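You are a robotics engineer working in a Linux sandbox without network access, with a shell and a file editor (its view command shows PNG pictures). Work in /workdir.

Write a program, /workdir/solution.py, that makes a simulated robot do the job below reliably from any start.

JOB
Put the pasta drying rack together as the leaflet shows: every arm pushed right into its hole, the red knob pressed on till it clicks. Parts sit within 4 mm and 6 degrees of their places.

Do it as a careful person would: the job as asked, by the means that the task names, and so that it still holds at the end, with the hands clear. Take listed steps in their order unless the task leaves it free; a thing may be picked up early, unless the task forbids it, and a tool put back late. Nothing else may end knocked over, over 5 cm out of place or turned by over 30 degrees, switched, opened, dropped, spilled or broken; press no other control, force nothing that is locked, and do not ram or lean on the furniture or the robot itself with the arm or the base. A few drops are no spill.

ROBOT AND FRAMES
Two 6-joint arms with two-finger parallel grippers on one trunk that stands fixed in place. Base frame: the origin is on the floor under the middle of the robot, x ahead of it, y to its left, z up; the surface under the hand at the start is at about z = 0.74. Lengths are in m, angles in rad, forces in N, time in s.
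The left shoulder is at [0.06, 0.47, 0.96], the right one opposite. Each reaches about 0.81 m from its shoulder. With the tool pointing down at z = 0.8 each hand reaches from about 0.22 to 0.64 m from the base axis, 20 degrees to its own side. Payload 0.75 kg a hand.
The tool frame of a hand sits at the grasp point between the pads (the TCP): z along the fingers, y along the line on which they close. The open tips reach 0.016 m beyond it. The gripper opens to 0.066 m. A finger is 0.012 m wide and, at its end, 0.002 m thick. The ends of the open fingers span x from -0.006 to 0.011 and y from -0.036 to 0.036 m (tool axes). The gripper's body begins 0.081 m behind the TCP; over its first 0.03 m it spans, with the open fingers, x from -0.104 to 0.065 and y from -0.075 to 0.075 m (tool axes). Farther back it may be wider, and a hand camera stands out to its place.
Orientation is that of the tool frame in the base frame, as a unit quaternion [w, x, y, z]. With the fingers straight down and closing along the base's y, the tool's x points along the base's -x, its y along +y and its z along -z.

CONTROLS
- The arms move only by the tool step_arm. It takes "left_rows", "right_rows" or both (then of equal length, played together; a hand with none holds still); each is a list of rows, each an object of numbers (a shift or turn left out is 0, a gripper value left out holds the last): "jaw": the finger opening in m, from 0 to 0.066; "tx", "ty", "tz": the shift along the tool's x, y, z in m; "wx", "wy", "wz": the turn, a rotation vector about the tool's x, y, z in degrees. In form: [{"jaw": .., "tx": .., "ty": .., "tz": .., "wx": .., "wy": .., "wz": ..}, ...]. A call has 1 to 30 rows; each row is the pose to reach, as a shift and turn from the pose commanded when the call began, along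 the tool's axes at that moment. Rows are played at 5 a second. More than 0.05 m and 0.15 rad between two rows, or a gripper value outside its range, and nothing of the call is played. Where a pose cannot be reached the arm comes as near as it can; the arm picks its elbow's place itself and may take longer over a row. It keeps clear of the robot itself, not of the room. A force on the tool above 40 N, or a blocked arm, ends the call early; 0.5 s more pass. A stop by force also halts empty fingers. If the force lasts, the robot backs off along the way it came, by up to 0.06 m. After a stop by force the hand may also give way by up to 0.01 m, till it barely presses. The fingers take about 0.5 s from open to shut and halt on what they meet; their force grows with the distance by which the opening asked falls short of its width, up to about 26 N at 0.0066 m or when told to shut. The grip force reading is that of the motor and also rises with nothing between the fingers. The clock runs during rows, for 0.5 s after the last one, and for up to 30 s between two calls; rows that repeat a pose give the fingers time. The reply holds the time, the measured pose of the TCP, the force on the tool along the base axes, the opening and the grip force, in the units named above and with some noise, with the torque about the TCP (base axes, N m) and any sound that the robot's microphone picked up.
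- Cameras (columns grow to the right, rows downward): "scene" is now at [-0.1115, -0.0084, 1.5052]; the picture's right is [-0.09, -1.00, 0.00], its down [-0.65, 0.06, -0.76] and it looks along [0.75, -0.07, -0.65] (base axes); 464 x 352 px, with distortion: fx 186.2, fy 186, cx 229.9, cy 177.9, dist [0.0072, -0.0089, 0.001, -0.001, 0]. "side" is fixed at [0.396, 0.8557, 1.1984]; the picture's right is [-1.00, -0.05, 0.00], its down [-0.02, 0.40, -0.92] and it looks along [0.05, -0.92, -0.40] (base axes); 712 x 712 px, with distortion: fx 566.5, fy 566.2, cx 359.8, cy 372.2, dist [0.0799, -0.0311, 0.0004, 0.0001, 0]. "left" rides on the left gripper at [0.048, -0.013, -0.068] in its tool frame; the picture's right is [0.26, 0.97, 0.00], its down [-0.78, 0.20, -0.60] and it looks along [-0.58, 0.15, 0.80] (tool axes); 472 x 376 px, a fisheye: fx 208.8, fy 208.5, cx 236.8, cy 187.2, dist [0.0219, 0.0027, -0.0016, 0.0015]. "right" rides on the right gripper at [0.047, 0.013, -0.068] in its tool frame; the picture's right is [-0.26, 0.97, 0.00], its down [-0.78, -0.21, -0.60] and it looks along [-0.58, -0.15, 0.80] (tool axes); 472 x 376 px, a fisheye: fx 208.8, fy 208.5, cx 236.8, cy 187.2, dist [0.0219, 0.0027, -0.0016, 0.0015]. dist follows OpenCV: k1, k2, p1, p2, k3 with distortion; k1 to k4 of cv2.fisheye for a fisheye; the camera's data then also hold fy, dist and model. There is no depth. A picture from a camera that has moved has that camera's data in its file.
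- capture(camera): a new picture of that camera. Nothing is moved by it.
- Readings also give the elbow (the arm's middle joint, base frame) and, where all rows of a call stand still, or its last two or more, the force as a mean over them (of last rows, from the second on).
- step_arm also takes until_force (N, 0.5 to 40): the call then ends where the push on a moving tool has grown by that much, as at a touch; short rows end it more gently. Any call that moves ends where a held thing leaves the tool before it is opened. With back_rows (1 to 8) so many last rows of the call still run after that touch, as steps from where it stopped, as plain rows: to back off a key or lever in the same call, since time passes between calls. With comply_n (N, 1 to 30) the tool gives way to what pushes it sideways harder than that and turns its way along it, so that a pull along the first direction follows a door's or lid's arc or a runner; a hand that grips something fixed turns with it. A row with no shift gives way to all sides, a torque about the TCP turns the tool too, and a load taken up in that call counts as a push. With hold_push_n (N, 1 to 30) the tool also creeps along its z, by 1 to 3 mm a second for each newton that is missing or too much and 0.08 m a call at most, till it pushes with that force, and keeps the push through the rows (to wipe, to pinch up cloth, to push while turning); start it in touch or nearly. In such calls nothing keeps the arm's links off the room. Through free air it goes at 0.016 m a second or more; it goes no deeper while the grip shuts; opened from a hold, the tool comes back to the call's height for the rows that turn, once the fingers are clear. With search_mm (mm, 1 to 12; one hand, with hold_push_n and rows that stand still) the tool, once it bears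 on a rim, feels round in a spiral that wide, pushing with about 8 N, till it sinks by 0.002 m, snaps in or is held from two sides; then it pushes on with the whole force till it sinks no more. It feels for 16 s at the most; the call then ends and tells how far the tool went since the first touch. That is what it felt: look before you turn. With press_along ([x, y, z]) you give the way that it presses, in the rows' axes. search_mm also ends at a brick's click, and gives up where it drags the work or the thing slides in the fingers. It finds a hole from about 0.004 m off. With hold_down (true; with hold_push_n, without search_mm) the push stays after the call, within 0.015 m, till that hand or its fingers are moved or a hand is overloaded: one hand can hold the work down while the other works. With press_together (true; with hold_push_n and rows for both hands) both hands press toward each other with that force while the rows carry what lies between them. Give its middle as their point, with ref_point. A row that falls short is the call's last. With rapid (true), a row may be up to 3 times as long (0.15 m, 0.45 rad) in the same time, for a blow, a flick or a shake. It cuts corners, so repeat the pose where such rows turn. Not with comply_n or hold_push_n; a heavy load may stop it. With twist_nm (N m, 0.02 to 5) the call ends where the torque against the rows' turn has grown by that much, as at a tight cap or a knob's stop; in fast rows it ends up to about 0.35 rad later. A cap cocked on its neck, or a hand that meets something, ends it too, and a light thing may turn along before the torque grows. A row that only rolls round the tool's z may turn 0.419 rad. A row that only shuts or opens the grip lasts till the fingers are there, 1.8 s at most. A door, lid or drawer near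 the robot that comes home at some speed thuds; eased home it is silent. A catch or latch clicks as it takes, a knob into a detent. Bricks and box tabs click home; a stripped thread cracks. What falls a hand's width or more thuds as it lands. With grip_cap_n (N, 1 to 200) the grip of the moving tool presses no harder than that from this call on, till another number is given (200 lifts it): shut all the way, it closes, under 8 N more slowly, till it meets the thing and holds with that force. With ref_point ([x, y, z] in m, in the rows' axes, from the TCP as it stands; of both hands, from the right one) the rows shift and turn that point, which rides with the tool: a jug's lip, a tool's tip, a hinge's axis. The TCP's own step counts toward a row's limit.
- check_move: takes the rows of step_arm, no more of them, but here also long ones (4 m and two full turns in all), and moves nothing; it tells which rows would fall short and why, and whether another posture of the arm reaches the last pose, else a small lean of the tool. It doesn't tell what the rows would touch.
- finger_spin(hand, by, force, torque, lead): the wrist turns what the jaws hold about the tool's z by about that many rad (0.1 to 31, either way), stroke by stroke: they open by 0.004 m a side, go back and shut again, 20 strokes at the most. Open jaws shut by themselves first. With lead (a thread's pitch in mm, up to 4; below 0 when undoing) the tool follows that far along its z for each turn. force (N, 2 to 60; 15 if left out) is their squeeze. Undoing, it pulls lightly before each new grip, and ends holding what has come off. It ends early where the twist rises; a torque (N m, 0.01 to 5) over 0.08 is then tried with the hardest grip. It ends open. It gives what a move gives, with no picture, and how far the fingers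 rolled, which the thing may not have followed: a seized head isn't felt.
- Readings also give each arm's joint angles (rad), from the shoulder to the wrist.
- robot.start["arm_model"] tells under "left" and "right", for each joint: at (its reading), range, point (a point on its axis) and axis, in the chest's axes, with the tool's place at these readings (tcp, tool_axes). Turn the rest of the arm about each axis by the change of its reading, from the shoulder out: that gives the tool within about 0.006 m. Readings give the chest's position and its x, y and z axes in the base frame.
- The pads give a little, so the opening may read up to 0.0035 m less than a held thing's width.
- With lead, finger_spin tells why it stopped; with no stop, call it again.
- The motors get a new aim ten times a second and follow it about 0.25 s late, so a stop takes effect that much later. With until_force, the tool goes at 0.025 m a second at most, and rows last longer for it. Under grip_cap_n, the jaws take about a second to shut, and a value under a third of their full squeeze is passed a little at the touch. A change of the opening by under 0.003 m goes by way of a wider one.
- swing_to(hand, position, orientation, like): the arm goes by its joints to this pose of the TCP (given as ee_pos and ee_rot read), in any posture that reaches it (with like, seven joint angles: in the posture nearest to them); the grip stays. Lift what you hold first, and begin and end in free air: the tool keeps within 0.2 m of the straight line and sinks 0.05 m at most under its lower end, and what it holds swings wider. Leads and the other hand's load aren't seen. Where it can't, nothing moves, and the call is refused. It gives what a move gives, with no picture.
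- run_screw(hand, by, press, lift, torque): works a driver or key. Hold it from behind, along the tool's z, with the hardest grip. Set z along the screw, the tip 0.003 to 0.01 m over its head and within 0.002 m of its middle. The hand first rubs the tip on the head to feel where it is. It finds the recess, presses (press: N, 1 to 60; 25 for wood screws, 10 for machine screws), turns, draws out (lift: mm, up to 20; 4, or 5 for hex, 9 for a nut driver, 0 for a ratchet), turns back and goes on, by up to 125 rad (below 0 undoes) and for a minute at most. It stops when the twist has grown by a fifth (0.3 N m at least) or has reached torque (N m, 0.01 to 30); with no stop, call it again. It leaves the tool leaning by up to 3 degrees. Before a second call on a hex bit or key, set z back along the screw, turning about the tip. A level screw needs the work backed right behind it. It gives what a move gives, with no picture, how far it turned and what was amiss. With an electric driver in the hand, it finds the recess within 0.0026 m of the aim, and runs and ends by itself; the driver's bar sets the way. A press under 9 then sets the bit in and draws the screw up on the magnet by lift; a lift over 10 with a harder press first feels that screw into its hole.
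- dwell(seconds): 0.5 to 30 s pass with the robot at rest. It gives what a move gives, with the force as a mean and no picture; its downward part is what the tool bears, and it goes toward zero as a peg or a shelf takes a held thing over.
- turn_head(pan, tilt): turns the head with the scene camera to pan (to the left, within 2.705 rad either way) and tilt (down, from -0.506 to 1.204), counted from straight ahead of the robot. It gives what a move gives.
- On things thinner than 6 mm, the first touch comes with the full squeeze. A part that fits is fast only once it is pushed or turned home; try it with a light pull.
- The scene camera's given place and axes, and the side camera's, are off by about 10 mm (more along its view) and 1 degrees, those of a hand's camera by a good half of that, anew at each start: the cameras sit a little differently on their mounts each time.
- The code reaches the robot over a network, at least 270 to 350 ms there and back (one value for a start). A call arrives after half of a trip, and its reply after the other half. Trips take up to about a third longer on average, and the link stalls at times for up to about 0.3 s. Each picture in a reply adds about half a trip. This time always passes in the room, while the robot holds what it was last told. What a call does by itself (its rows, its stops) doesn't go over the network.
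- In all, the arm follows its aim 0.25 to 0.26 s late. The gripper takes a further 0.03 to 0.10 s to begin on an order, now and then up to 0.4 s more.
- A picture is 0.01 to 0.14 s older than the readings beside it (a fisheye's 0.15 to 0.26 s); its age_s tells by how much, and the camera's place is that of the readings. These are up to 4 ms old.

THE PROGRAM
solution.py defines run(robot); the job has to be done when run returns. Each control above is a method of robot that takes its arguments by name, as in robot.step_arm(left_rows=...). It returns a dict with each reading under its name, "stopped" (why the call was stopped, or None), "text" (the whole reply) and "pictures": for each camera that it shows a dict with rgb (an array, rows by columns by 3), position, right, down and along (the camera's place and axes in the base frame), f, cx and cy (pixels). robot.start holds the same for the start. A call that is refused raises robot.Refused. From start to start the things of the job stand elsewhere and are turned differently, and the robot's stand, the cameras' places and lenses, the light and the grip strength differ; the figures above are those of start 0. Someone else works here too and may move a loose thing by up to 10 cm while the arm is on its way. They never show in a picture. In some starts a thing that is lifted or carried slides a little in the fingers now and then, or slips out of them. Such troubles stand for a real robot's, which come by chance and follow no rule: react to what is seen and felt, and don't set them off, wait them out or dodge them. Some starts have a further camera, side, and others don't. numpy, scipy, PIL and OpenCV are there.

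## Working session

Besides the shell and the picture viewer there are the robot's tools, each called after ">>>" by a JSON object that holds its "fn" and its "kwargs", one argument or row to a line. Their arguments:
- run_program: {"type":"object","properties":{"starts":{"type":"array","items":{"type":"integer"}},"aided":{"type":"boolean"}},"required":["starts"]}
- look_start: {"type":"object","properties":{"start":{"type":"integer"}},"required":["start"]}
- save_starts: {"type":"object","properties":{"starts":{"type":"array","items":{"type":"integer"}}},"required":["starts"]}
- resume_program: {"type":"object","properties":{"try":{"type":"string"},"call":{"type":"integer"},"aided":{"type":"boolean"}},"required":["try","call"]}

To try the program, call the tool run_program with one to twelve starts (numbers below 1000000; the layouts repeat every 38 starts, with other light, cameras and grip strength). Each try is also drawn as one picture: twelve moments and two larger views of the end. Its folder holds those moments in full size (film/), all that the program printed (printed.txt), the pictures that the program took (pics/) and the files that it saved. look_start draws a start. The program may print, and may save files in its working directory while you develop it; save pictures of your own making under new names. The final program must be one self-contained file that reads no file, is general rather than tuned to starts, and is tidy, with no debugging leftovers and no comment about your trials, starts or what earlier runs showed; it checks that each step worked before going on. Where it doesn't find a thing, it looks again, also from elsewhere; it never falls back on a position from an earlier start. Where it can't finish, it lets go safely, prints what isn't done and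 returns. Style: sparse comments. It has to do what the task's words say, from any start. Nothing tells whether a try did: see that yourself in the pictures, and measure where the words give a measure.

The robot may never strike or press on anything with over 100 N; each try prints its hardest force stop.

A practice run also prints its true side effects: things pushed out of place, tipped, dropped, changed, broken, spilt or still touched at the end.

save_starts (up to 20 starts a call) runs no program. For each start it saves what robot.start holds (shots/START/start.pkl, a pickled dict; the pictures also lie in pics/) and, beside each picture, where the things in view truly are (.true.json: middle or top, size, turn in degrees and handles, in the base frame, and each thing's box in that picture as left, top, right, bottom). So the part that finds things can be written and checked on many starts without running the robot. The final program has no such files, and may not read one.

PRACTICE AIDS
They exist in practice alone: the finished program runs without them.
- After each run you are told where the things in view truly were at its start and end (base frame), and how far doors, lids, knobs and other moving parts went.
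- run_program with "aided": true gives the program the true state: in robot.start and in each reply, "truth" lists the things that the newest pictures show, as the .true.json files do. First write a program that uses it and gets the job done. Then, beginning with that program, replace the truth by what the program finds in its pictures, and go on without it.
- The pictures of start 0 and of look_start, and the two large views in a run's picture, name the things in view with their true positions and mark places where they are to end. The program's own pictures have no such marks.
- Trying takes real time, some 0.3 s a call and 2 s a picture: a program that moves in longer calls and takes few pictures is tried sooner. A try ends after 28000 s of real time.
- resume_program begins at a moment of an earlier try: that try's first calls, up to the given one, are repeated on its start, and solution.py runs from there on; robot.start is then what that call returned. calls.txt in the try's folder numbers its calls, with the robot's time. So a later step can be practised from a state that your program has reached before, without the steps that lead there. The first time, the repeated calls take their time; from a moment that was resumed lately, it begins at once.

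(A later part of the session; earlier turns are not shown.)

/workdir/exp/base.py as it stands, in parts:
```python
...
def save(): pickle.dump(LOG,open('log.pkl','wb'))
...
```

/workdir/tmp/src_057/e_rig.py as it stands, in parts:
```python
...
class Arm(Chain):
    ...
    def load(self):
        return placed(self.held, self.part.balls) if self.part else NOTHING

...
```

```bash
cd /workdir && cat src/g_job.py | sed -n 1,330p
```

```text
# ---------------------------------------------------------------- the job

TRIES = 8
HOME = np.array([0.465, 0])
SEAT, CROWN = frame(-Z * TENON_LENGTH), frame(Z * (POST_LENGTH - PEG_LENGTH - PEG_END))
FACING = {"left": 105 * DEG, "right": -105 * DEG}
ALL_ROUND = np.arange(24) * 15 * DEG
FOOT_VIEWS = (0, 55, 0.36), (-45, 50, 0.3), (0, 30, 0.3), (45, 45, 0.3), (20, 70, 0.28)
FROM_ABOVE = [aim(*angles * DEG)
              for angles in lattice(range(0, 360, 15), (47, 58, 72, 88), (-25, 0, 25, 155, 180, 205))]


@dataclass
class Spot:
    """Where a part seems to be."""
    name: str
    pose: np.ndarray


def cheapest(options):
    return min(options, key=lambda option: option[0])


def grasps(part, pose):
    """Ways to take the part, as cost, the part's pose, and the tool's pose in the part's frame."""
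    standing = pose[2, 2] > 0.9
    if part is KNOB and not standing:
        for R in FROM_ABOVE:
            G, slope = frame(R=pose[:3, :3].T @ R), abs(R[2, 1])
            cost = 2 * abs(G[2, 1]) + 3 * slope + 2 * max(G[2, 2] - 0.3, 0) + 10 * (abs(G[2, 1]) > 0.55)
            yield cost, pose, G @ frame(-PAD - Z * (0.005 + 0.02 * slope))
        return
    if part is DOWEL:
        heights, angles = (0.015, 0.005, 0.025), (45, 55, 65)
    elif part is STRAY:
        heights, angles = (0, 0.012, -0.012, 0.024, -0.024), (75, 65, 85, 55)
    elif standing:
        heights, angles = (0.2 if part is POST else 0.001,), (145, 135, 125, 155, 115, 105, 95)
    else:
        heights, angles = (0.15, 0.18, 0.12), (125, 115, 135, 105, 95, 145, 85, 75)
    back = 0.005 if part is KNOB else 0.003
    ends, roll = ((np.eye(4),), 0) if part in (POST, KNOB) else ((np.eye(4), DOWN), np.pi)
    for end, height, (rank, angle) in itertools.product(ends, heights, enumerate(angles)):
        T = pose @ end
        for way in ALL_ROUND if standing else [heading(-T[2])]:
            G = frame(Z * height) @ turn(Z * way) @ turn(Y * angle * DEG) @ turn(Z * roll)
            yield 0.1 * rank + 25 * abs(height - heights[0]), T, G @ frame(-PAD - Z * back)


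def entry(part, H, G):
    return [H @ frame(Z * d) @ inv(part.tip) @ G for d in (-0.055 if part is POST else -0.035, 0, part.depth + 0.012)]


def vantage(target, azimuth, elevation, distance):
    """The tool's pose that shows target just clear of the fingertips."""
    R = aim(azimuth, elevation + 19 * DEG)
    return frame(target - distance * aim(azimuth, elevation)[:, 2], R) @ frame([-0.048, 0, 0.068])


class Job(Rig):
    def __init__(self, robot):
        super().__init__(robot)
        self.skew, self.foot, self.rack, self.count = np.zeros(3), None, None, 0
        self.scene, self.old_streaks, self.pan, self.crowned = None, 0, None, False
        self.spots, self.vacated, self.tried, self.tries = {}, [], [], 0

    def holder(self):
        return next((arm for arm in self.arms if arm.part), None)

    def park(self, *arms):
        for arm in sorted(arms or self.arms, key=lambda arm: -arm.pose[2, 3]):
            T = frame(np.array([0.33, -0.44, 1.13]) * arm.flip, aim(0, 55 * DEG))
            if norm(gap(arm.pose, T)[:3]) > 0.03:
                arm.travel(arm.inverse(T)[0][0, 0])

    def prepare(self):
        for arm in self.arms:
            arm.rise()
        self.park()
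        for arm in self.arms:
            arm.grip(OPEN)
            if self.tries:
                arm.slide(arm.pose @ turn(X * 0.12 * (self.tries - TRIES / 2 - 0.5)))
            if arm.mount is None and not arm.calibrate():
                raise Trouble(f"the {arm.side} camera doesn't show its fingers")

    # -------------------------------------------------------- looking

    def register(self):
        """Measures the errors of the joints' readings and of the head camera by looking at the foot from many sides."""
        self.skew, sights = np.zeros(3), []
        self.survey()
        posts = [spot.pose[1, 3] for spot in self.spots[POST][:1]]
        for arm in self.arms[::-1] if posts and posts[0] > self.foot[1, 3] else self.arms:
            for azimuth, elevation, distance in FOOT_VIEWS:
                centre = self.foot[:3, 3]
                with suppress(Trouble):
                    self.watch(arm, centre, heading(centre - arm.shoulder) + azimuth * DEG, elevation * DEG, distance)
                    sights.append((arm, arm.q, inv(arm.forward(arm.q)) @ self.see_foot(arm, True)[1]))
            self.park()
        if min(sum(sight[0] is arm for sight in sights) for arm in self.arms) < 2:
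            raise Unseen("the foot wasn't seen often enough")

        def misfit(x):
            foot = frame([x[12], x[13], 0]) @ self.foot @ turn(Z * x[14])
            errors = dict(zip(self.arms, (x[:6], x[6:12])))
            gaps = [gap(foot, arm.forward(q + errors[arm]) @ T) / np.repeat([0.002, 0.012], 3) for arm, q, T in sights]
            return np.concatenate(gaps + [x[:12] / np.tile([0.03, 0.012, 0.015, 0.05, 0.035, 0.035], 2)])

        fit = least_squares(misfit, np.zeros(15), loss="soft_l1", x_scale=0.01)
        if np.abs(fit.fun).max() > 6:
            raise Trouble("the looks at the foot don't agree")
        for arm, error in zip(self.arms, (fit.x[:6], fit.x[6:12])):
            arm.error = arm.error + error
        self.skew += np.r_[fit.x[12:14], 0]

    def overview(self, pan=0):
        if pan != self.pan:
            self.call("turn_head", pan=pan, tilt=0.85)
            self.pan = pan
        view = View(self.picture("scene"))
        view.pose = frame(self.skew) @ view.pose
        return Overview(view)

    def other_views(self):
        yield from (self.overview(pan) for pan in (0.5, -0.5))
        for arm, x in itertools.product(self.arms, (0.4, 0.65)):
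            target = np.array([x, -0.2, TABLE]) * arm.flip
            with suppress(Trouble):
                self.watch(arm, target, heading(target - arm.shoulder), 60 * DEG, 0.38)
                scene = Overview(arm.look())
                self.park()
                yield scene

    def seek(self, name):
        """Places of a thing that haven't failed twice, looking from elsewhere if the head shows none."""
        for scene in itertools.chain([self.scene], self.other_views()):
            found = [T for T in scene.find(name, self.known()) if self.failures(T) < 2]
            if found:
                return found
        self.tried.clear()
        raise Unseen(f"no {name} was found")

    def survey(self):
        """Finds where everything is, roughly, from the head camera."""
        self.park()
        self.scene = self.overview()
        self.slabs = [(T, (0.155, 0.095)) for T in self.scene.boards]
        self.bodies = {f"rails {k}": placed(T, RAILS) for k, T in enumerate(self.scene.boards)}
        if self.rack is not None:
            self.note_rack(self.rack)
        for part, used in ((POST, self.rack is not None), (DOWEL, self.count == len(HOLES)), (KNOB, self.crowned)):
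            held = part is not DOWEL and any(arm.part is part for arm in self.arms)
            self.note_spots(part, [] if used or held else self.scene.find(part.name, NOTHING))
        if self.missing():
            self.scene.old_streaks = self.old_streaks
        else:
            self.old_streaks = cv2.dilate(self.scene.streaks, np.ones((3, 3)))
        self.note_spots(STRAY, self.scene.strays(self.known()) if self.missing() else [])
        self.foot = self.seek("foot")[0]
        self.slabs.insert(0, (self.foot, (FOOT_HALF, FOOT_HALF)))
        if self.rack is not None and norm(self.foot[:2, 3] - self.rack[:2, 3]) > 0.02:
            self.note_rack(frame(np.r_[self.foot[:2, 3], self.rack[2, 3]], self.rack[:3, :3]))

    def note_spots(self, part, poses):
        self.spots[part] = [Spot(f"{part.name} {k}", T) for k, T in enumerate(poses)]
        wide = part.balls + [0, 0, 0, 0.008 * (part is KNOB)]
        for spot in self.spots[part][:len(HOLES) if part is DOWEL else 1]:
            self.bodies[spot.name] = placed(spot.pose, wide)

    def known(self):
        return np.vstack([NOTHING] + [balls + [0, 0, 0, 0.01 * (name == "rack")]
                                      for name, balls in self.bodies.items() if not name.startswith("stray")])

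    def missing(self):
        """Whether an arm is neither in the rack, nor in a rest, nor in a hand."""
        return self.rack is not None and self.count + len(self.spots[DOWEL]) + bool(self.holder()) < len(HOLES)

    def promising(self, part):
        return any(self.failures(spot.pose) < 2 for spot in self.spots[part])

    def candidates(self, part):
        if not self.promising(part):
            self.note_spots(part, self.seek(part.name))
        return self.spots[part]

    def failures(self, T):
        return sum(norm(T[:3, 3] - p) < 0.025 for p in self.tried)

    def correct(self, shift, near, radius):
        """Moves the things round near by the error that a closer look has shown."""
        for name, balls in self.bodies.items():
            if name != "rack" and norm(balls[:, :3].mean(0) - near) < radius:
                self.bodies[name] = balls + np.r_[shift, 0]
        self.slabs = [(frame(shift * (norm(T[:3, 3] - near) < radius)) @ T, half) for T, half in self.slabs]

    def note_rack(self, T):
        self.rack = T
        arms = [placed(H, rod(Z * 0.005, -Z * 0.117, 0.007)) for H in HOLES[:self.count]]
        knob = [placed(CROWN, KNOB.balls)] * self.crowned
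        self.bodies["rack"] = placed(T, np.vstack([POST.balls] + arms + knob))

    def rack_shape(self, eye):
        return rack_shape(eye, self.count)

    def see_rack(self, arm, yaw=0.06):
        view = arm.look()
        T = view.search(self.rack_shape, self.rack, view.doubt(self.rack, 0.01, yaw)).pose
        fit = locate(view, self.rack_shape, *view.whirl(self.rack_shape, T, 6), "rack")
        self.note_rack(view.upright(fit.pose, FOOT_TOP - TENON_LENGTH))
        return fit.pose

    def see_site(self, arm):
        seen = self.see_rack(arm)
        return self.rack, seen

    def recognise(self, view, part, T):
        if part is POST:
            lying = T[2, 2] < 0.9
            cov = view.doubt(T, 0.02) + spread(0, [0.08, 0.08, 0], Z * 0.12) * lying
            T = locate(view, plain_post_shape, T, cov, "post", True).pose
            ways = [T, T @ frame(Z * (POST_LENGTH + TENON_LENGTH)) @ DOWN] if lying else [T]
            best = max((view.whirl(post_shape, T) for T in ways), key=lambda way: view.refine(post_shape, *way).score)
            return locate(view, post_shape, *best, "post").pose
        if part is KNOB:
            ball = view.search(knob_shape, T, view.doubt(T, 0.012, 0.05) + spread(0.003, 0)).pose
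            return respun(locate(view, knob_shape, *view.tumble(knob_shape, ball), "knob").pose, T)
        cov = view.doubt(T, 0.012, 0.05) + spread([0.008, 0.008, 0.015], [0.08, 0.08, 0]) * (part is STRAY)
        return respun(locate(view, part.loose_shape, T, cov, part.name, True).pose, T)

    def watch(self, arm, target, azimuth, elevation, distance, keep_off=NOTHING):
        """Takes the camera as near to the wanted view of target as it can get with room to spare."""
        tilts = [e for e in np.arange(-30, 41, 10) * DEG if e >= 0 or elevation + e > 28 * DEG]
        changes = lattice(np.arange(-60, 61, 10) * DEG, tilts, distance * np.array([0, 0.14, 0.28]))
        poses = [[vantage(target, azimuth + a, elevation + e, distance + d)] for a, e, d in changes]
        q, ease = (np.concatenate(x) for x in zip(arm.ease(poses, 0), arm.ease(poses, 1)))
        q, cost = q[ease > 0.04, 0], (np.tile(np.abs(changes) @ [1, 1.2, 8], 2) - ease)[ease > 0.04]
        self.bodies["other hand"] = keep_off
        try:
            room = self.room(arm, q, OPEN, ignore=("other arm",)) if len(q) else np.zeros(0)
            if not (room > 0.012).any():
                raise Trouble(f"the {arm.side} hand has nowhere to look from")
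            cost += 60 * (0.03 - room).clip(0) + 100 * (room <= 0.012) + 0.04 * np.abs(q - arm.q).sum(1)
        finally:
            del self.bodies["other hand"]
        if arm.elbow_room(q[cost.argmin()]) < 0.04:
            self.park(self.other(arm))
        arm.travel(q[cost.argmin()], OPEN)

    # -------------------------------------------------------- taking and leaving

    def entries(self, arm, part, G, holes):
        """For each way into a hole: its cost, and the postures along it."""
        q, ease = arm.ease([entry(part, H, G) for _, H in holes])
        # Gripped steeply, a dowel shows its own hand too little of the post at the low holes.
        blind = (part is DOWEL and holes[0][1][2, 3] < 0.89) * 4 * max(0.68 - G[2, 2], 0)
        cost = np.array([cost for cost, _ in holes]) + blind - 3 * ease + 0.15 * np.abs(q[:, 1, 3])
        return cost + 100 * (ease < 0.04) + 100 * awkward(part, G), q

    def plan(self, arm, part, spot, holes):
        """The best grasp that the arm can reach and bring to a hole: cost, part's pose, grasp, posture before it."""
        options = list(grasps(part, spot.pose))
        q, ease = arm.ease([[T @ G @ frame(-Z * 0.04), T @ G, frame(Z * 0.05) @ T @ G] for _, T, G in options])
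        best = (100, None, None, None)
        for k in np.flatnonzero(ease > 0.04):
            cost, T, G = options[k]
            cost += 0.15 * abs(q[k, 1, 3]) - 3 * ease[k]
            if holes:
                # A knob that can't be taken properly is taken anyhow, to be laid down better.
                cost += min(self.entries(arm, part, G, holes)[0].min(), 5 if part is KNOB else 200)
            if cost < best[0]:
                room = self.room(arm, q[k], part.jaw, ignore=(spot.name, "other arm")).min()
                cost += 60 * max(0.004 - room, 0) + 100 * (room < -0.012)
                best = cheapest([best, (cost, T, G, q[k, 0])])
        return best

    def close_on(self, arm, part, shape, T, G):
        """Homes in on the part from a little way off, and grips it."""
        for far in (True, False):
            view = arm.look()
            pose = locate(view, shape, T, view.doubt(T, 0.002), part.name, far).pose
            T = pose if part is POST else respun(pose, T)
            if far:
                arm.slide(T @ G @ frame(-Z * (0.022 if part is STRAY else 0.015)))
        if part is STRAY:
            arm.touch(T @ G)
        else:
            arm.slide(T @ G)
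            arm.settle(T @ G, 0.0015, 3)
        held = inv(arm.pose) @ T
        arm.clasp(part.width, part is not POST)
        if not -0.006 < arm.width - part.width < 0.003:
            self.let_go(arm, part)
            raise Trouble(f"the fingers missed the {part.name}")
        return frame(-Y * apply(held, G[:3, 3] * Z)[1]) @ held

    def fetch(self, arm, part, spot, holes):
        self.tried.append(spot.pose[:3, 3])
        cost, T, G, q = self.plan(arm, part, spot, holes)
        above = [arm.trace([T @ G @ frame(-Z * 0.07), frame(Z * up) @ T @ G @ frame(-Z * back)], q)
                 for up, back in ((0.05, 0.1), (0.02, 0.1), (0.02, 0.07))]
        arm.travel(next((path[-1] for path in above if path is not None), q), part.jaw)
        for k in range(1 if part is DOWEL else 3):
            seen = self.recognise(arm.look(), part, T)
            if k and norm(gap(T, seen)[3:]) < 0.2:
                break
            if part is DOWEL and seen[2, 3] < BOARD_TOP + 0.011:
                part, holes = STRAY, []
            if part is not STRAY and norm((seen - T)[:2, 3]) < 0.018:
                self.correct((seen - T)[:3, 3] * [1, 1, 0], seen[:3, 3], 0.25)
            self.bodies[spot.name] = placed(seen, part.balls)
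            cost, T, G, q = self.plan(arm, part, Spot(spot.name, seen), holes)
            if cost > 50:
                raise Trouble(f"the {part.name} is out of reach")
            arm.travel(q, part.jaw)
        arm.held = self.close_on(arm, part, part.loose_shape, T, G)
        arm.part, arm.origin = part, arm.pose @ arm.held
        self.vacated += [frame(arm.origin[:3, 3], aim(heading(arm.origin[:, 2]), 0))] * (part is DOWEL)
        del self.bodies[spot.name]
        self.tried.pop()
        arm.slide(frame(Z * 0.05) @ arm.pose, step=0.006)
        felt(arm)

    def fetch_any(self, part, holes):
        spot = min(self.candidates(part), key=lambda spot: self.failures(spot.pose))
        cost, arm = cheapest((self.plan(arm, part, spot, holes)[0], arm) for arm in self.arms)
        if cost > 50:
            self.tried.append(spot.pose[:3, 3])
            raise Trouble(f"the {part.name} is out of reach")
        self.fetch(arm, part, spot, holes)
```

```bash
cd /workdir && grep -h "gripped .* post" runs/05[5-9]_start*/dev.txt | cut -c1-120 | sort -k5 | awk '{print $5}' | sort | uniq -c; python3 - <<'E'
from PIL import Image
ims=[Image.open(f'runs/059_start298/pics/{n}_left.png') for n in ('075','077','079','086')]
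W,H=ims[0].size
o=Image.new('RGB',(W*2,H*2))
for i,m in enumerate(ims): o.paste(m,((i%2)*W,(i//2)*H))
o=o.resize((W*3,H*3),Image.LANCZOS); o.save('tmp/a.png')
E
python3 - <<'E'
import pickle
L=pickle.load(open('/workdir/runs/059_start298/log.pkl','rb'))
for i in range(64,71):
    e=L[i]
    print(i,type(e), [ (k,(str(v)[:700])) for k,v in (e.items() if isinstance(e,dict) else enumerate(e)) if k in('text',0,1)][:3])
E
```

```text
      1 0.0385
     11 0.0389
     31 0.039
     47 0.0391
     76 0.0392
     49 0.0393
     57 0.0394
     33 0.0395
     37 0.0396
      6 0.0397
      7 0.0398
      1 0.04Traceback (most recent call last):
  File "<stdin>", line 4, in <module>
IndexError: tuple index out of range
```

View /workdir/tmp/a.png

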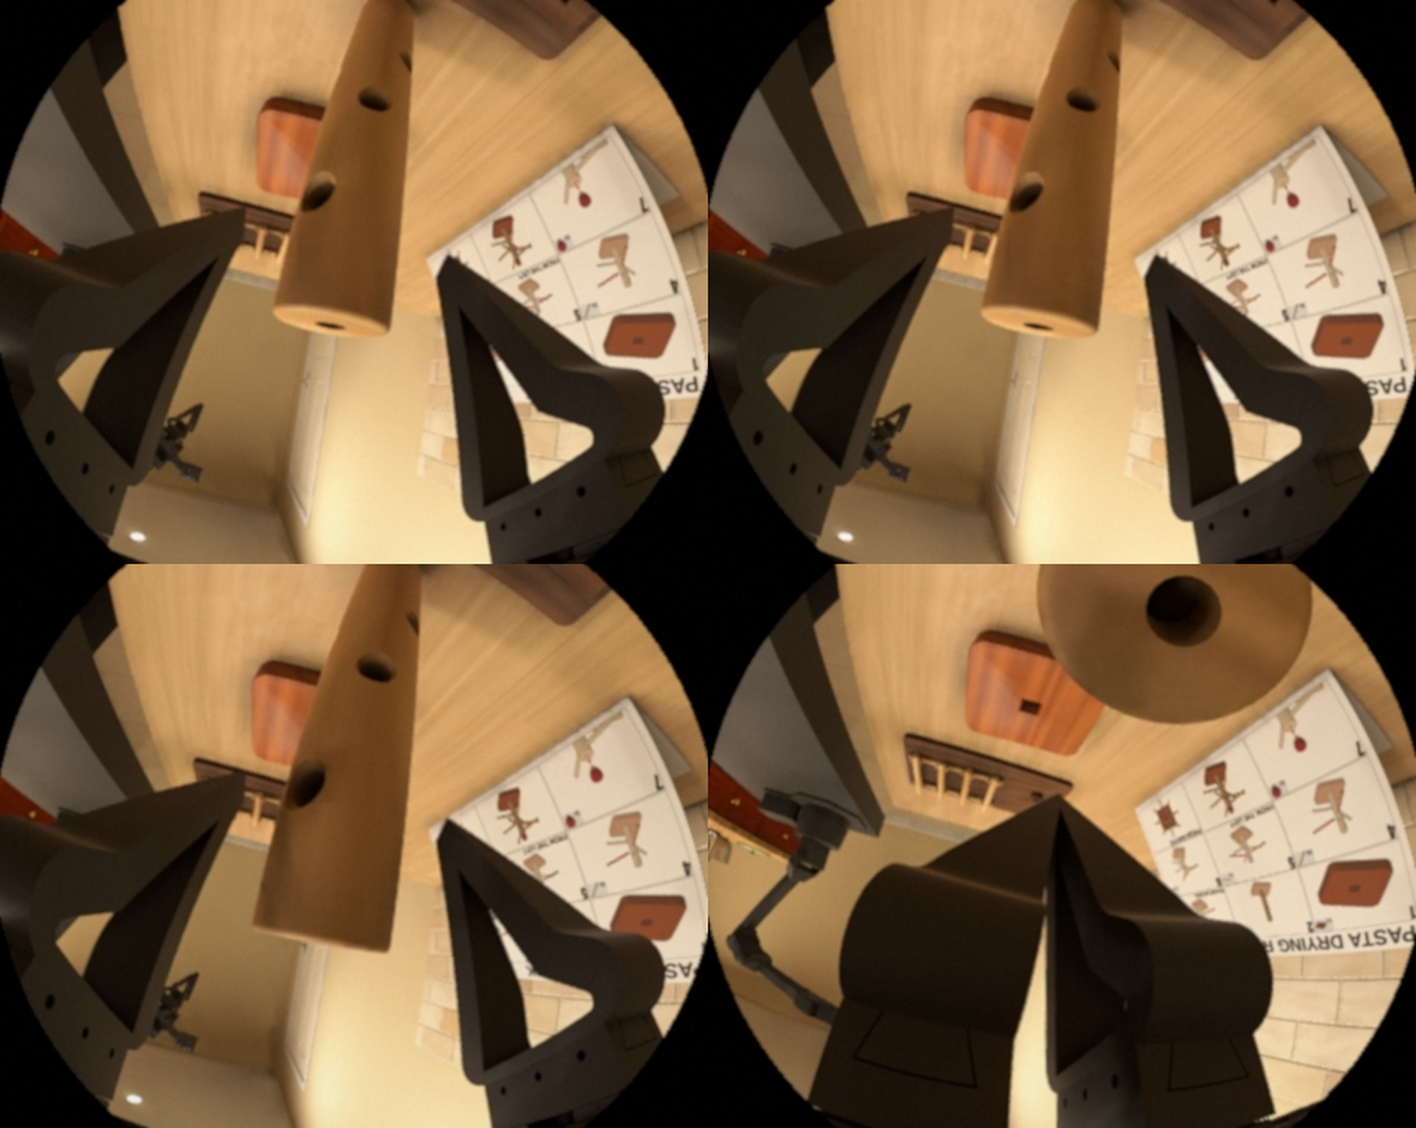

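```bash
cd /workdir && sed -n 330,720p src/g_job.py; cat src/z_run.py
```

```text
        self.fetch(arm, part, spot, holes)
        return arm

    def let_go(self, arm, part):
        arm.slide(arm.pose, free=False)
        arm.part = None
        arm.grip(part.width + 0.007)
        arm.grip(part.jaw)
        arm.slide(arm.pose @ frame(-Z * 0.05))

    def free_rests(self, arm):
        """Poses of the hand, with costs, that lay its dowel in a rest. One that hangs swings level as it lands."""
        held = swung(arm.held, min(120 * DEG - np.arccos(arm.held[2, 2]), 0))
        G = inv(held)
        G = frame(-Z * (G[2, 3] - np.clip(G[2, 3], -0.025, 0.025))) @ turn(-Z * heading(G[:, 2])) @ G
        rests = [(0, T) for T in self.vacated] + [(2, board @ rest) for board, _ in self.slabs[1:] for rest in RESTS]
        costs, rests = zip(*[(cost, T @ end) for cost, T in rests for end in (np.eye(4), DOWN)])
        loose = np.vstack([NOTHING] + [balls for name, balls in self.bodies.items() if "arm" in name])
        room = spacing(np.array([placed(T, DOWEL.balls) for T in rests]), loose).min(1)
        return [T @ G for T in rests], costs + 200 * (0.02 - room).clip(0)

    def berths(self, arm):
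        """Poses of the hand, with their costs, that lay its knob on the open table so that it can be taken properly."""
        reach, apart = (norm((FIELD - p)[..., :2], axis=2) for p in (arm.shoulder, self.foot[:3, 3]))
        cost = np.abs(reach - 0.44) + 6 * (0.07 - self.scene.open_table()).clip(0)
        cost += 3 * (0.24 - apart).clip(0) + 0.2 * apart
        place = FIELD.reshape(-1, 3)[cost.argmin()] + Z * (TABLE + 0.018)
        poses = [frame(place, R) @ frame(-arm.held[:3, 3]) for R in FROM_ABOVE]
        axes = np.array([(T @ arm.held)[:3, 2] for T in poses])
        ease = arm.ease([[frame(place, aim(heading(-axis), 55 * DEG, np.pi))] for axis in axes])[1]
        return poses, 4 * np.abs(axes[:, 2] - 0.33) + 20 * (axes[:, 2] - 0.5).clip(0) - 3 * ease.clip(-0.3)

    def put_back(self, arm):
        with suppress(Unseen):
            felt(arm)
        if arm.part is POST:
            poses, cost = [arm.origin @ inv(arm.held)], 0
        else:
            poses, cost = self.berths(arm) if arm.part is KNOB else self.free_rests(arm)
        lift = 0.05 if arm.part is POST else 0.09
        q, ease = arm.ease([[frame(Z * up) @ T for up in (lift, 0.002)] for T in poses])
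        room = self.room(arm, q[:, 1], arm.part.jaw, ignore=("other arm",))
        k = np.argmin(cost - 2 * ease + 200 * (0.004 - room).clip(0) + 100 * (ease < 0.02))
        if ease[k] < 0:
            raise Trouble(f"the {arm.part.name} can't be put back")
        arm.travel(q[k, 0])
        arm.settle(frame(Z * 0.022) @ poses[k], 0.002)
        arm.slide(frame(Z * 0.002) @ poses[k], step=0.004, free=False)
        self.let_go(arm, arm.part)

    # -------------------------------------------------------- the steps

    def bring(self, arm, holes, see, side, elevation, distance):
        """Sets up the other hand to watch, then carries the held part to the hole."""
        watcher, part = self.other(arm), arm.part
        seen = site = None
        for _ in range(4):
            options = holes()
            cost, q = self.entries(arm, part, inv(arm.held), options)
            k = cost.argmin()
            if cost[k] > 50:
                raise Stuck(f"the {part.name} can't be brought to its hole like this")
            H = options[k][1]
            if seen is not None and norm(gap(H, before)[:3]) < 0.015 and norm(gap(H, before)[3:]) < 0.3:
                break
            before, hand = H, arm.forward(q[k, 0])
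            target = apply(H, -Z * 0.025) + Z * 0.02 if part is DOWEL else H[:3, 3]
            self.watch(watcher, target, heading(hand[:3, 2]) + side * watcher.flip[1], elevation, distance,
                       np.vstack(arm.body(q[k], arm.width, arm.load)))
            site, seen = see(watcher)
        arm.travel(q[k, 0])
        return watcher, site, seen, inv(site) @ H

    def see_foot(self, arm, learn=False):
        view = arm.look()
        fit = locate(view, foot_shape, self.foot, view.doubt(self.foot, 0.02, 0.07), "foot", True)
        foot = view.upright(fit.pose, FOOT_TOP)
        if learn:
            shift = foot[:3, 3] - self.foot[:3, 3]
            self.skew = self.skew + shift
            self.correct(shift, foot[:3, 3], np.inf)
        self.foot = foot
        return foot, fit.pose

    def work_place(self):
        """The place for the foot that suits both arms best, with a clear way to it and room to turn."""
        start = self.foot[:3, 3]
        places = lattice(np.arange(0.38, 0.6, 0.01), np.arange(-0.14, 0.15, 0.01), [FOOT_TOP])
        ways = start + (places - start)[:, None] * np.linspace(0.3, 1, 8)[:, None]
        room = {f"board {k}": norm((np.abs(apply(inv(T), ways)[..., :2]) - half).clip(0), axis=2)
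                for k, (T, half) in enumerate(self.slabs[1:])}
        room.update({name: norm(ways[..., None, :2] - balls[:, :2], axis=3).min(2) - 0.02
                     for name, balls in self.bodies.items() if name != "rack"})
        cost = norm((places[:, :2] - HOME) * [1.5, 1], axis=1)
        cost += 10 * (0.126 - np.min([*room.values(), np.ones(ways.shape[:2])], 0)).clip(0).max(1)
        lasting = [r[:, -1] for name, r in room.items() if not name.startswith("post")]
        return places[np.argmin(cost + 0.5 * (0.17 - np.min([*lasting, np.ones(len(places))], 0)).clip(0))]

    def astray(self):
        return (self.work_place() - self.rack[:3, 3]) * [1, 1, 0]

    def draw_foot(self):
        """Slides the foot, by the fingertips in its socket, to where both hands can work at it."""
        self.survey()
        shift = self.work_place() - self.foot[:3, 3]
        if norm(shift) < 0.04:
            return
        choices = []
        for arm, pitch, swerve in itertools.product(self.arms, (75, 65, 55), (0, -25, 25, -50, 50)):
            R = aim(heading(self.foot[:3, 3] - arm.shoulder) + swerve * DEG, pitch * DEG)
            T = frame(self.foot[:3, 3] - Z * 0.009, R) @ frame([-PAD[0], 0, -0.016])
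            q, ease = arm.ease([[frame(s) @ T for s in (Z * 0.06, Z * 0, shift / 2, shift, shift + Z * 0.04)]])
            room = spacing(arm.body(q[0], 0), self.known()).min()
            cost = 0.01 * (abs(swerve) - pitch) - 2 * ease[0] + 40 * max(0.04 - room, 0)
            choices.append((cost + 100 * (ease[0] < 0.04 or room < 0.015), arm, T))
        cost, arm, T = cheapest(choices)
        if cost > 50:
            return
        G = inv(self.foot) @ T
        arm.travel(arm.inverse(frame(Z * 0.06) @ T)[0][0, 0], OPEN)
        T = self.see_foot(arm)[1] @ G
        arm.grip(0)
        arm.slide(frame(Z * 0.02) @ T)
        arm.settle(frame(Z * 0.018) @ T, 0.002)
        arm.slide(T, step=0.005, free=False)
        arm.slide(frame(shift + unit(shift) * 0.008) @ T, step=0.005, free=False)
        arm.slide(frame(-unit(shift) * 0.003) @ arm.pose, frame(Z * 0.05) @ arm.pose, free=False)
        arm.grip(OPEN)

    def sockets(self):
        """The four ways the post fits the foot; those that face the first hole to a hand cost least."""
        return [(0.4 * min(abs(wrap(heading(T[:, 0]) - way)) for way in FACING.values()), T @ DOWN)
                for T in (self.foot @ Q for Q in QUARTERS)]

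    def set_post(self):
        self.survey()
        arm = self.holder() or self.fetch_any(POST, self.sockets())
        watcher, site, seen, hole = self.bring(arm, self.sockets, self.see_foot, 100 * DEG, 35 * DEG, 0.165)
        joint = Joint(arm, watcher, foot_shape, site, seen, hole)
        if not joint.drive(joint.enter()):
            joint.back_off(0.03)
            raise Trouble("the post wouldn't go right in")
        self.let_go(arm, POST)
        self.bodies["post"] = placed(site @ hole @ DOWN @ SEAT, POST.balls)
        seat = joint.last @ hole @ DOWN @ SEAT
        x = gap(seat, locate(watcher.look(), self.rack_shape, seat, spread(0.005, 0.04), "post", True).pose)
        if abs(x[2]) > 0.004 or norm(x[:2]) > 0.007:
            raise Trouble("the post isn't down in the foot")
        self.note_rack(site @ hole @ DOWN @ SEAT)

    def turn_rack(self, angle):
        """Turns the rack by the top of its post, as far as one stroke allows, and walks it toward its place."""
        options, tracks, height = [], [], 0.231 if self.count > 6 else 0.224
        for share, (rank, pitch), way in itertools.product((1, 0.7, 0.5, 0.3), enumerate((50, 40, 60)), ALL_ROUND):
            G = turn(Z * way) @ frame([-0.004, 0, height], aim(0, pitch * DEG)) @ frame(-PAD)
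            stroke = angle * share + np.sign(angle) * 5 * DEG
            track = [self.rack @ turn(Z * a) @ G for a in np.linspace(0, stroke, 9)]
            tracks.append([frame(Z * 0.02) @ track[0] @ frame(-Z * 0.06)] + track + [track[-1] @ frame(-Z * 0.05)])
            options.append((2 * (1 - share) + 0.1 * rank, G, stroke))
        choices = []
        for arm in (arm for arm in self.arms if not arm.part):
            q, ease = arm.ease(tracks)
            choices += [(options[k][0] - 2 * ease[k] + 0.1 * np.abs(q[k, :, 3]).max(), arm, q[k, 0], *options[k][1:])
                        for k in np.flatnonzero(ease > 0.1)]
        if not choices:
            raise Trouble("the rack is out of reach")
        _, arm, q, G, stroke = cheapest(choices)
        arm.travel(q, OPEN)
        T = self.see_rack(arm)
        arm.slide(T @ G @ frame(-Z * 0.035))
        self.close_on(arm, POST, self.rack_shape, T, G)
        start, centre, astray = arm.pose, (arm.pose @ inv(G))[:3, 3], self.astray()
        shift = unit(astray) * min(norm(astray), 0.012 * abs(stroke))

        def pose(t, rise):
            return frame(centre + shift * t + Z * rise) @ turn(Z * stroke * t) @ frame(-centre) @ start

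        # Rising as it turns, the tenon takes weight off the foot; else the post would slip between the pads.
        rise, eased = 0.002 + min(0.008 * abs(stroke), 0.01), 1 - 3 * DEG / abs(stroke)
        try:
            arm.slide(*[pose(t, 0.002 + (rise - 0.002) * t) for t in np.linspace(0, 1, 25)],
                      *[pose(eased, rise * t) for t in (1, 0.5, 0, 0)], free=False)
        finally:
            made = rotvec(arm.pose @ inv(start))[2]
            followed = np.sign(made) * max(abs(made) - 3 * DEG, 0)
            self.note_rack(frame(shift * made / stroke) @ self.rack @ turn(Z * followed))
            self.let_go(arm, POST)
        self.see_rack(arm, 0.12)

    def needed_turn(self, arm, i):
        """How far to turn the rack so that the arm can work at hole i."""
        G = inv(arm.held) if arm.part else next(grasps(DOWEL, frame(R=aim(0, 0))))[2]
        off = wrap(FACING[arm.side] - heading(-(self.rack @ HOLES[i])[:, 2]))
        angles = np.r_[0, off + np.arange(-40, 41, 5) * DEG]
        ease = arm.ease([entry(DOWEL, self.rack @ turn(Z * a) @ HOLES[i], G) for a in angles])[1]
        if abs(off) < 28 * DEG and ease[0] > 0.1:
            return 0
        near = np.minimum(np.minimum(ease[1:-2], ease[2:-1]), ease[3:])
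        angle = angles[2:-1][np.argmax(near - 0.25 * np.abs(angles[2:-1] - off))]
        return angle if abs(angle) > 8 * DEG else 0

    def face(self, arm, i):
        for k in range(10):
            angle = self.needed_turn(arm, i)
            if not angle and (arm.part or k > 4 or norm(self.astray() * [1.5, 1, 0]) < 0.06):
                return
            self.turn_rack(angle or np.pi / 2)
            self.park()
        raise Trouble("the rack wouldn't turn")

    def bores(self, i):
        return [(0, self.rack @ HOLES[i])]

    def fetch_dowel(self, i):
        options, spots = [], self.candidates(DOWEL)
        for arm in self.arms:
            angle = self.needed_turn(arm, i)
            holes = [(0, self.rack @ turn(Z * angle) @ HOLES[i])]
            for spot in spots:
                cost = self.plan(arm, DOWEL, spot, holes)[0] + abs(angle) + 3 * self.failures(spot.pose)
                options.append((cost, arm, spot))
        cost, arm, spot = cheapest(options)
        if cost > 50:
            self.tried += [spot.pose[:3, 3] for spot in spots]
            raise Trouble("no loose arm is within reach")
        self.face(arm, i)
        self.fetch(arm, DOWEL, spot, self.bores(i))
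        return arm

    def insert_dowel(self, i):
        arm = self.holder() or self.fetch_dowel(i)
        if awkward(arm.part, inv(arm.held)):
            raise Stuck("the arm sits badly in the fingers")
        if self.entries(arm, DOWEL, inv(arm.held), self.bores(i))[0][0] > 50 or self.tries > 1:
            self.face(arm, i)
        watcher, site, seen, hole = self.bring(arm, partial(self.bores, i), self.see_site, 80 * DEG, 8 * DEG, 0.15)
        joint = Joint(arm, watcher, partial(rack_shape, count=i), site, seen, hole)
        joint.stroke(joint.enter())
        self.count = i + 1
        self.note_rack(self.rack)
        self.let_go(arm, DOWEL)

    def gauge(self, arm, i):
        """How deep arm i sits in its hole, and its pose."""
        view = arm.look()
        H = locate(view, self.rack_shape, self.rack, view.doubt(self.rack, 0.008, 0.06), "rack", True).pose @ HOLES[i]
        cov = spread([0.0015, 0.0015, 0.008], [0.05, 0.02, 0.01], Z * 0.06)
        T = locate(view, DOWEL.sunk_shape, H @ frame(Z * (0.022 - DOWEL_HALF)), cov, f"arm {i + 1}", True).pose
        return apply(inv(H) @ T, Z * DOWEL_HALF)[2], respun(T, H)

    def seat_dowel(self, i):
        """Measures arm i from where it can be gripped, and strokes it on while it stands proud."""
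        T, options = self.rack @ HOLES[i] @ frame(Z * (HOLE_DEPTH - DOWEL_HALF)), []
        for arm, angle in itertools.product(self.arms, (45, 55, 65)):
            G = turn(Y * angle * DEG) @ turn(Z * np.pi) @ frame(-PAD)
            back = 0.05 + 0.01 * (self.tries % 3)
            q, ease = arm.ease([[T @ G @ frame(-Z * back), T @ G, T @ frame(Z * 0.015) @ G]])
            options.append((norm(q[0, 0] - arm.q) + 0.05 * angle + 100 * (ease[0] < 0.02), arm, G, q[0, 0]))
        cost, arm, G, q = cheapest(options)
        if cost > 50:
            raise Trouble(f"arm {i + 1} is out of reach")
        arm.travel(q, DOWEL.jaw)
        for aside in (0, 0.001, -0.001):
            depth, T = self.gauge(arm, i)
            if depth > 0.0271 - 0.0003 * min(self.tries, 5):
                return
            T = T @ frame(Y * aside)
            arm.slide(T @ G @ frame(-Z * 0.015))
            arm.settle(T @ G)
            arm.grip(DOWEL.width + 0.007)
            arm.grip(0, 1)
            with suppress(Trouble):
                arm.nudge(*np.outer(np.linspace(0.002, HOLE_DEPTH + 0.014 - depth, 9), T[:3, 2]))
            self.let_go(arm, DOWEL)
        raise Trouble(f"arm {i + 1} wouldn't go right in")

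    def set_dowel(self, i):
        self.survey()
        worth_seeking = self.promising(STRAY) or (not self.promising(DOWEL) and self.tries % 2)
        if self.missing() and not self.holder() and worth_seeking:
            self.put_back(self.fetch_any(STRAY, []))
            self.survey()
        if self.count == i or len(self.spots[DOWEL]) > 7 - i:
            self.count = i
            self.insert_dowel(i)
        self.seat_dowel(i)

    def crowns(self):
        return [(0, self.rack @ frame(Z * POST_LENGTH) @ turn(Z * a) @ DOWN) for a in ALL_ROUND]

    def press_knob(self):
        arm = self.holder() or self.fetch_any(KNOB, self.crowns())
        watcher, site, seen, hole = self.bring(arm, self.crowns, self.see_site, 105 * DEG, 15 * DEG, 0.145)
        joint = Joint(arm, watcher, self.rack_shape, site, seen, hole)
        joint.enter()
        if not joint.press():
            raise Trouble("the knob didn't click")
        self.crowned = True
        self.note_rack(self.rack)
        self.let_go(arm, KNOB)
        return watcher

    def set_knob(self):
        self.survey()
        if self.crowned:
            watcher = self.arms[self.tries % 2]
            top = apply(self.rack, Z * POST_LENGTH)
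            self.watch(watcher, top, heading(top - watcher.shoulder), 20 * DEG, 0.16)
        else:
            watcher = self.press_knob()
        view = watcher.look()
        crown = locate(view, self.rack_shape, self.rack, view.doubt(self.rack, 0.01, 0.06), "rack", True).pose @ CROWN
        knob = locate(view, KNOB.sunk_shape, crown, spread([0.001, 0.001, 0.004], 0.03), "knob on the post", True).pose
        if gap(crown, knob)[2] > 0.005:
            raise Trouble("the knob stands proud")

    # -------------------------------------------------------- carrying on after trouble

    def withdraw(self, arm):
        """Takes a hand that is close to something a little way up or back, whichever gives more room."""
        poses = [frame(Z * up) @ arm.pose @ frame(-Z * back)
                 for up, back in ((0, 0), (0.03, 0.03), (0, 0.04), (0.04, 0))]
        ways = [(T, arm.trace([T], arm.q)) for T in poses]
        rooms = [(min(self.room(arm, q, arm.width, arm.load)[0], 0.03), T) for T, q in ways if q is not None]
        T = max(rooms, key=lambda option: option[0], default=(0, poses[0]))[1]
        if T is not poses[0]:
            arm.slide(T)

    def recover(self, trouble):
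        for arm in self.arms:
            if arm.part and arm.width < arm.part.width - 0.007:
                arm.part = None
            with suppress(Trouble):
                if not arm.part:
                    arm.grip(max(arm.width, DOWEL.jaw))
                self.withdraw(arm)
        if self.holder() and (isinstance(trouble, Stuck) or self.tries == 3):
            with suppress(Trouble):
                self.put_back(self.holder())

    def attempt(self, step):
        for self.tries in range(TRIES):
            try:
                return step()
            except (Trouble, ValueError) as trouble:
                self.recover(trouble)
                if self.tries == TRIES - 1:
                    raise Trouble(trouble)

    def stand_clear(self):
        if self.holder():
            self.put_back(self.holder())
        self.park()

    def agenda(self):
        steps = {"readying the hands": self.prepare, "finding the foot": self.register,
                 "placing the foot": self.draw_foot, "fitting the post": self.set_post}
        steps.update({f"fitting arm {i + 1}": partial(self.set_dowel, i) for i in range(len(HOLES))})
        return {**steps, "pressing on the knob": self.set_knob}


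def run(robot):
    job = Job(robot)
    agenda = job.agenda()
    try:
        for name in list(agenda):
            job.attempt(agenda[name])
            del agenda[name]
        print("The rack is put together.")
    except Trouble as trouble:
        print(f"Stopped because {trouble}. Not done: {', '.join(agenda)}.")
    try:
        job.attempt(job.stand_clear)
    except Trouble as trouble:
        print(f"The hands aren't clear because {trouble}.")
```

```bash
cd /workdir && cat src/d_arm.py
```

```text
# ---------------------------------------------------------------- arm geometry and path planning

SHOULDER = np.array([0.06, -0.47, 0.96])
UPPER, FORE, HAND, BEND = 0.30594, 0.3, 0.2, 0.1974
LOW = np.array([-3.054, -1.815, 0.035, -3.054, -1.833, -3.054])
HIGH = np.array([3.054, 1.2217, 3.107, 3.054, 2.199, 3.054])

# Bodies are sets of balls: x, y, z, radius.
FINGER = np.array([[3, 2, 11, 6], [3, 4, 0, 9], [3, 7, -13, 13], [-7, 11, -28, 13], [14, 11, -28, 13],
                   [-10, 15, -42, 15], [18, 15, -42, 15], [3, 18, -62, 22]]) / 1000
PALM = np.array([[x, y, -85, 20] for x in (-11, 17) for y in (-60, -30, 0, 30, 60)]
                + [[56, 13, -80, 14], [-4, 0, -110, 32], [0, 0, -145, 37], [0, 0, -175, 35], [0, 0, -200, 35],
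                   [-80, 0, -112, 30], [-45, 0, -120, 20]]) / 1000
NOTHING = np.zeros((0, 4))


def rod(a, b, r):
    n = int(norm(np.subtract(b, a)) / max(1.2 * r, 0.015)) + 2
    return np.c_[np.linspace(a, b, n), np.full(n, r)]


def placed(T, balls):
    return np.c_[apply(T, balls[:, :3]), balls[:, 3]]


def shell(balls):
    """Points on the skin of the balls."""
    return (balls[:, None, :3] + balls[:, None, 3:] * unit(lattice(*[(-1, 0, 1)] * 3))).reshape(-1, 3)


RAILS = np.vstack([rod([-0.135, y, 0.009], [0.028, y, 0.009], 0.008) for y in (-0.047, 0.047)])


def spin(axis, angles):
    return rot(np.outer(angles, axis))


class Chain:
    """Kinematics of one arm, for many postures at once; the left arm mirrors the right."""

    def __init__(self, side):
        self.flip = np.array([1, -1.0 if side == "left" else 1, 1])
        self.shoulder = SHOULDER * self.flip

    def links(self, q):
        q = np.atleast_2d(q)
        base = spin(Z, q[:, 0])
        elbow = SHOULDER + (base @ spin(Y, q[:, 1] + BEND))[..., 2] * UPPER
        fore = base @ spin(Y, q[:, 1] + q[:, 2])
        wrist = elbow + fore[..., 2] * FORE
        R = fore @ spin(Z, q[:, 3]) @ spin(Y, q[:, 4]) @ spin(Z, q[:, 5])
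        T = np.tile(np.eye(4), (len(q), 1, 1))
        T[:, :3, :3], T[:, :3, 3] = R * np.outer(self.flip, self.flip), (wrist + R[..., 2] * HAND) * self.flip
        return elbow * self.flip, wrist * self.flip, T

    def forward(self, q):
        T = self.links(q)[2]
        return T if np.ndim(q) == 2 else T[0]

    def inverse(self, T):
        """Both wrist solutions for each pose, and their margin to the limits (below 0: out of reach)."""
        T = np.reshape(T, (-1, 4, 4))
        R = T[:, :3, :3] * np.outer(self.flip, self.flip)
        w = T[:, :3, 3] * self.flip - R[..., 2] * HAND - SHOULDER
        reach = norm(w, axis=1)
        d = np.clip(reach, 0.05, UPPER + FORE - 1e-6)
        yaw, lean = np.arctan2(w[:, 1], w[:, 0]), np.arctan2(norm(w[:, :2], axis=1), w[:, 2])
        upper = lean - np.arccos((UPPER ** 2 + d * d - FORE ** 2) / (2 * UPPER * d))
        fore = lean + np.arccos((FORE ** 2 + d * d - UPPER ** 2) / (2 * FORE * d))
        W = (spin(Z, yaw) @ spin(Y, fore)).transpose(0, 2, 1) @ R
        q = np.stack([np.c_[yaw, upper - BEND, fore - upper + BEND, np.arctan2(s * W[:, 1, 2], s * W[:, 0, 2]),
                            s * np.arccos(np.clip(W[:, 2, 2], -1, 1)), np.arctan2(s * W[:, 2, 1], -s * W[:, 2, 0])]
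                      for s in (1, -1)], 1)
        margin = np.minimum(np.minimum(q - LOW, HIGH - q).min(2), 6 * (UPPER + FORE - reach)[:, None])
        return q, margin

    def trace(self, poses, q):
        """The postures that lead on from q through the poses; None if the arm can't follow."""
        path = []
        for options, margin in zip(*self.inverse(np.array(poses))):
            k = np.abs(options - q).max(1).argmin()
            if margin[k] < 0 or np.abs(options[k] - q).max() > 1.7:
                return None
            q = options[k]
            path.append(q)

    def ease(self, tracks, branch=0):
        """Postures along each track of poses, and how easily the arm follows it (below 0: it can't)."""
        q, margin = self.inverse(np.array(tracks))
        q = q[:, branch].reshape(len(tracks), -1, 6)
        margin = np.minimum(margin[:, branch].reshape(q.shape[:2]), np.abs(q[..., 4]) - 0.15).min(1)
        return q, np.clip(1.3 - np.abs(np.diff(q, axis=1, prepend=q[:, :1])).max((1, 2)), None, margin.clip(None, 0.35))

    def body(self, q, width, load=NOTHING):
        """Balls of fingers, load, palm and arm, in that order, for each posture."""
        elbow, wrist, T = self.links(q)
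        finger = FINGER + [0, width / 2, 0, 0]
        hand = np.vstack([finger, finger * [1, -1, 1, 1], load, PALM * np.r_[self.flip, 1]])
        centres = hand[:, :3] @ T[:, :3, :3].transpose(0, 2, 1) + T[:, None, :3, 3]
        arm = [wrist + (elbow - wrist) * t for t in np.linspace(0.13, 1, 7)] + [(elbow + self.shoulder) / 2]
        radii = np.r_[hand[:, 3], [0.036] * 6, 0.05, 0.05]
        centres = np.concatenate([centres, np.stack(arm, 1)], 1)
        return np.concatenate([centres, np.broadcast_to(radii[:, None], centres.shape[:2] + (1,))], 2)


def spacing(bodies, balls):
    """For each ball of each body, the room to the nearest of the other balls."""
    if not len(balls):
        return np.ones(bodies.shape[:2])
    P, C, r = np.float32(bodies[..., :3].reshape(-1, 3)), np.float32(balls[:, :3]), np.float32(balls[:, 3])
    near = [(np.sqrt(np.maximum((p * p).sum(1)[:, None] - 2 * p @ C.T + (C * C).sum(1), 0)) - r).min(1)
            for p in np.array_split(P, len(P) // 4000 + 1)]
    return np.concatenate(near).reshape(bodies.shape[:2]) - bodies[..., 3]


def steps(a, b, size=0.06):
    n = int(np.abs((b - a) * [1, 1, 1, 0.55, 0.55, 0.45]).max() / size) + 1
    return a + np.outer(np.arange(1, n + 1) / n, b - a)


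def find_path(chain, start, goal, room):
    """Via postures from start to goal that keep clear of everything; room rates postures."""
    rng = np.random.default_rng(1)
    ends = room(np.array([start, goal]))
    nodes = [start, goal]
    for q in (start, goal):
        T = chain.forward(q)
        for up, back in ((0.06, 0), (0, 0.06), (0.06, 0.06), (0.15, 0.03), (0.1, 0.12), (0.25, 0.1)):
            lifted = chain.trace([frame(Z * up * t) @ T @ frame(-Z * back * t) for t in (0.3, 0.6, 1)], q)
            nodes += [] if lifted is None else [lifted[-1]]
    mixes = start + np.outer(rng.random(60), goal - start) + rng.normal([0, -0.35, 0, 0, 0, 0], 0.3, (60, 6))
    mixes = np.clip(mixes, LOW + 0.1, HIGH - 0.1)
    nodes = np.vstack([nodes, mixes[room(mixes) > 0.05][:16]])
    cost = norm((nodes[:, None] - nodes) * [1, 1, 1, 0.3, 0.4, 0.2], axis=2) + 0.05
    checked = set()
    while True:
        total, before = dijkstra(np.where(np.isfinite(cost), cost, 0), indices=0, return_predecessors=True)
        if not np.isfinite(total[1]):
            return None
        route = [1]
        while route[0]:
            route.insert(0, before[route[0]])
        fresh = [edge for edge in zip(route, route[1:]) if edge not in checked]
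        if not fresh:
            return nodes[route]
        for a, b in fresh:
            path = steps(nodes[a], nodes[b], 0.025)
            free, tips = room(path), chain.forward(path)[:, :3, 3]
            away = norm(tips[:, None] - chain.forward(nodes[:2])[:, :3, 3], axis=2)
            needed = np.minimum((ends - 0.004 + 0.1 * away).min(1), 0.015)
            wanted = np.minimum((ends + 0.4 * away).min(1), 0.05)
            cost[a, b] += np.inf if (free < needed).any() else 12 * np.maximum(wanted - free, 0).sum()
            checked.add((a, b))
```

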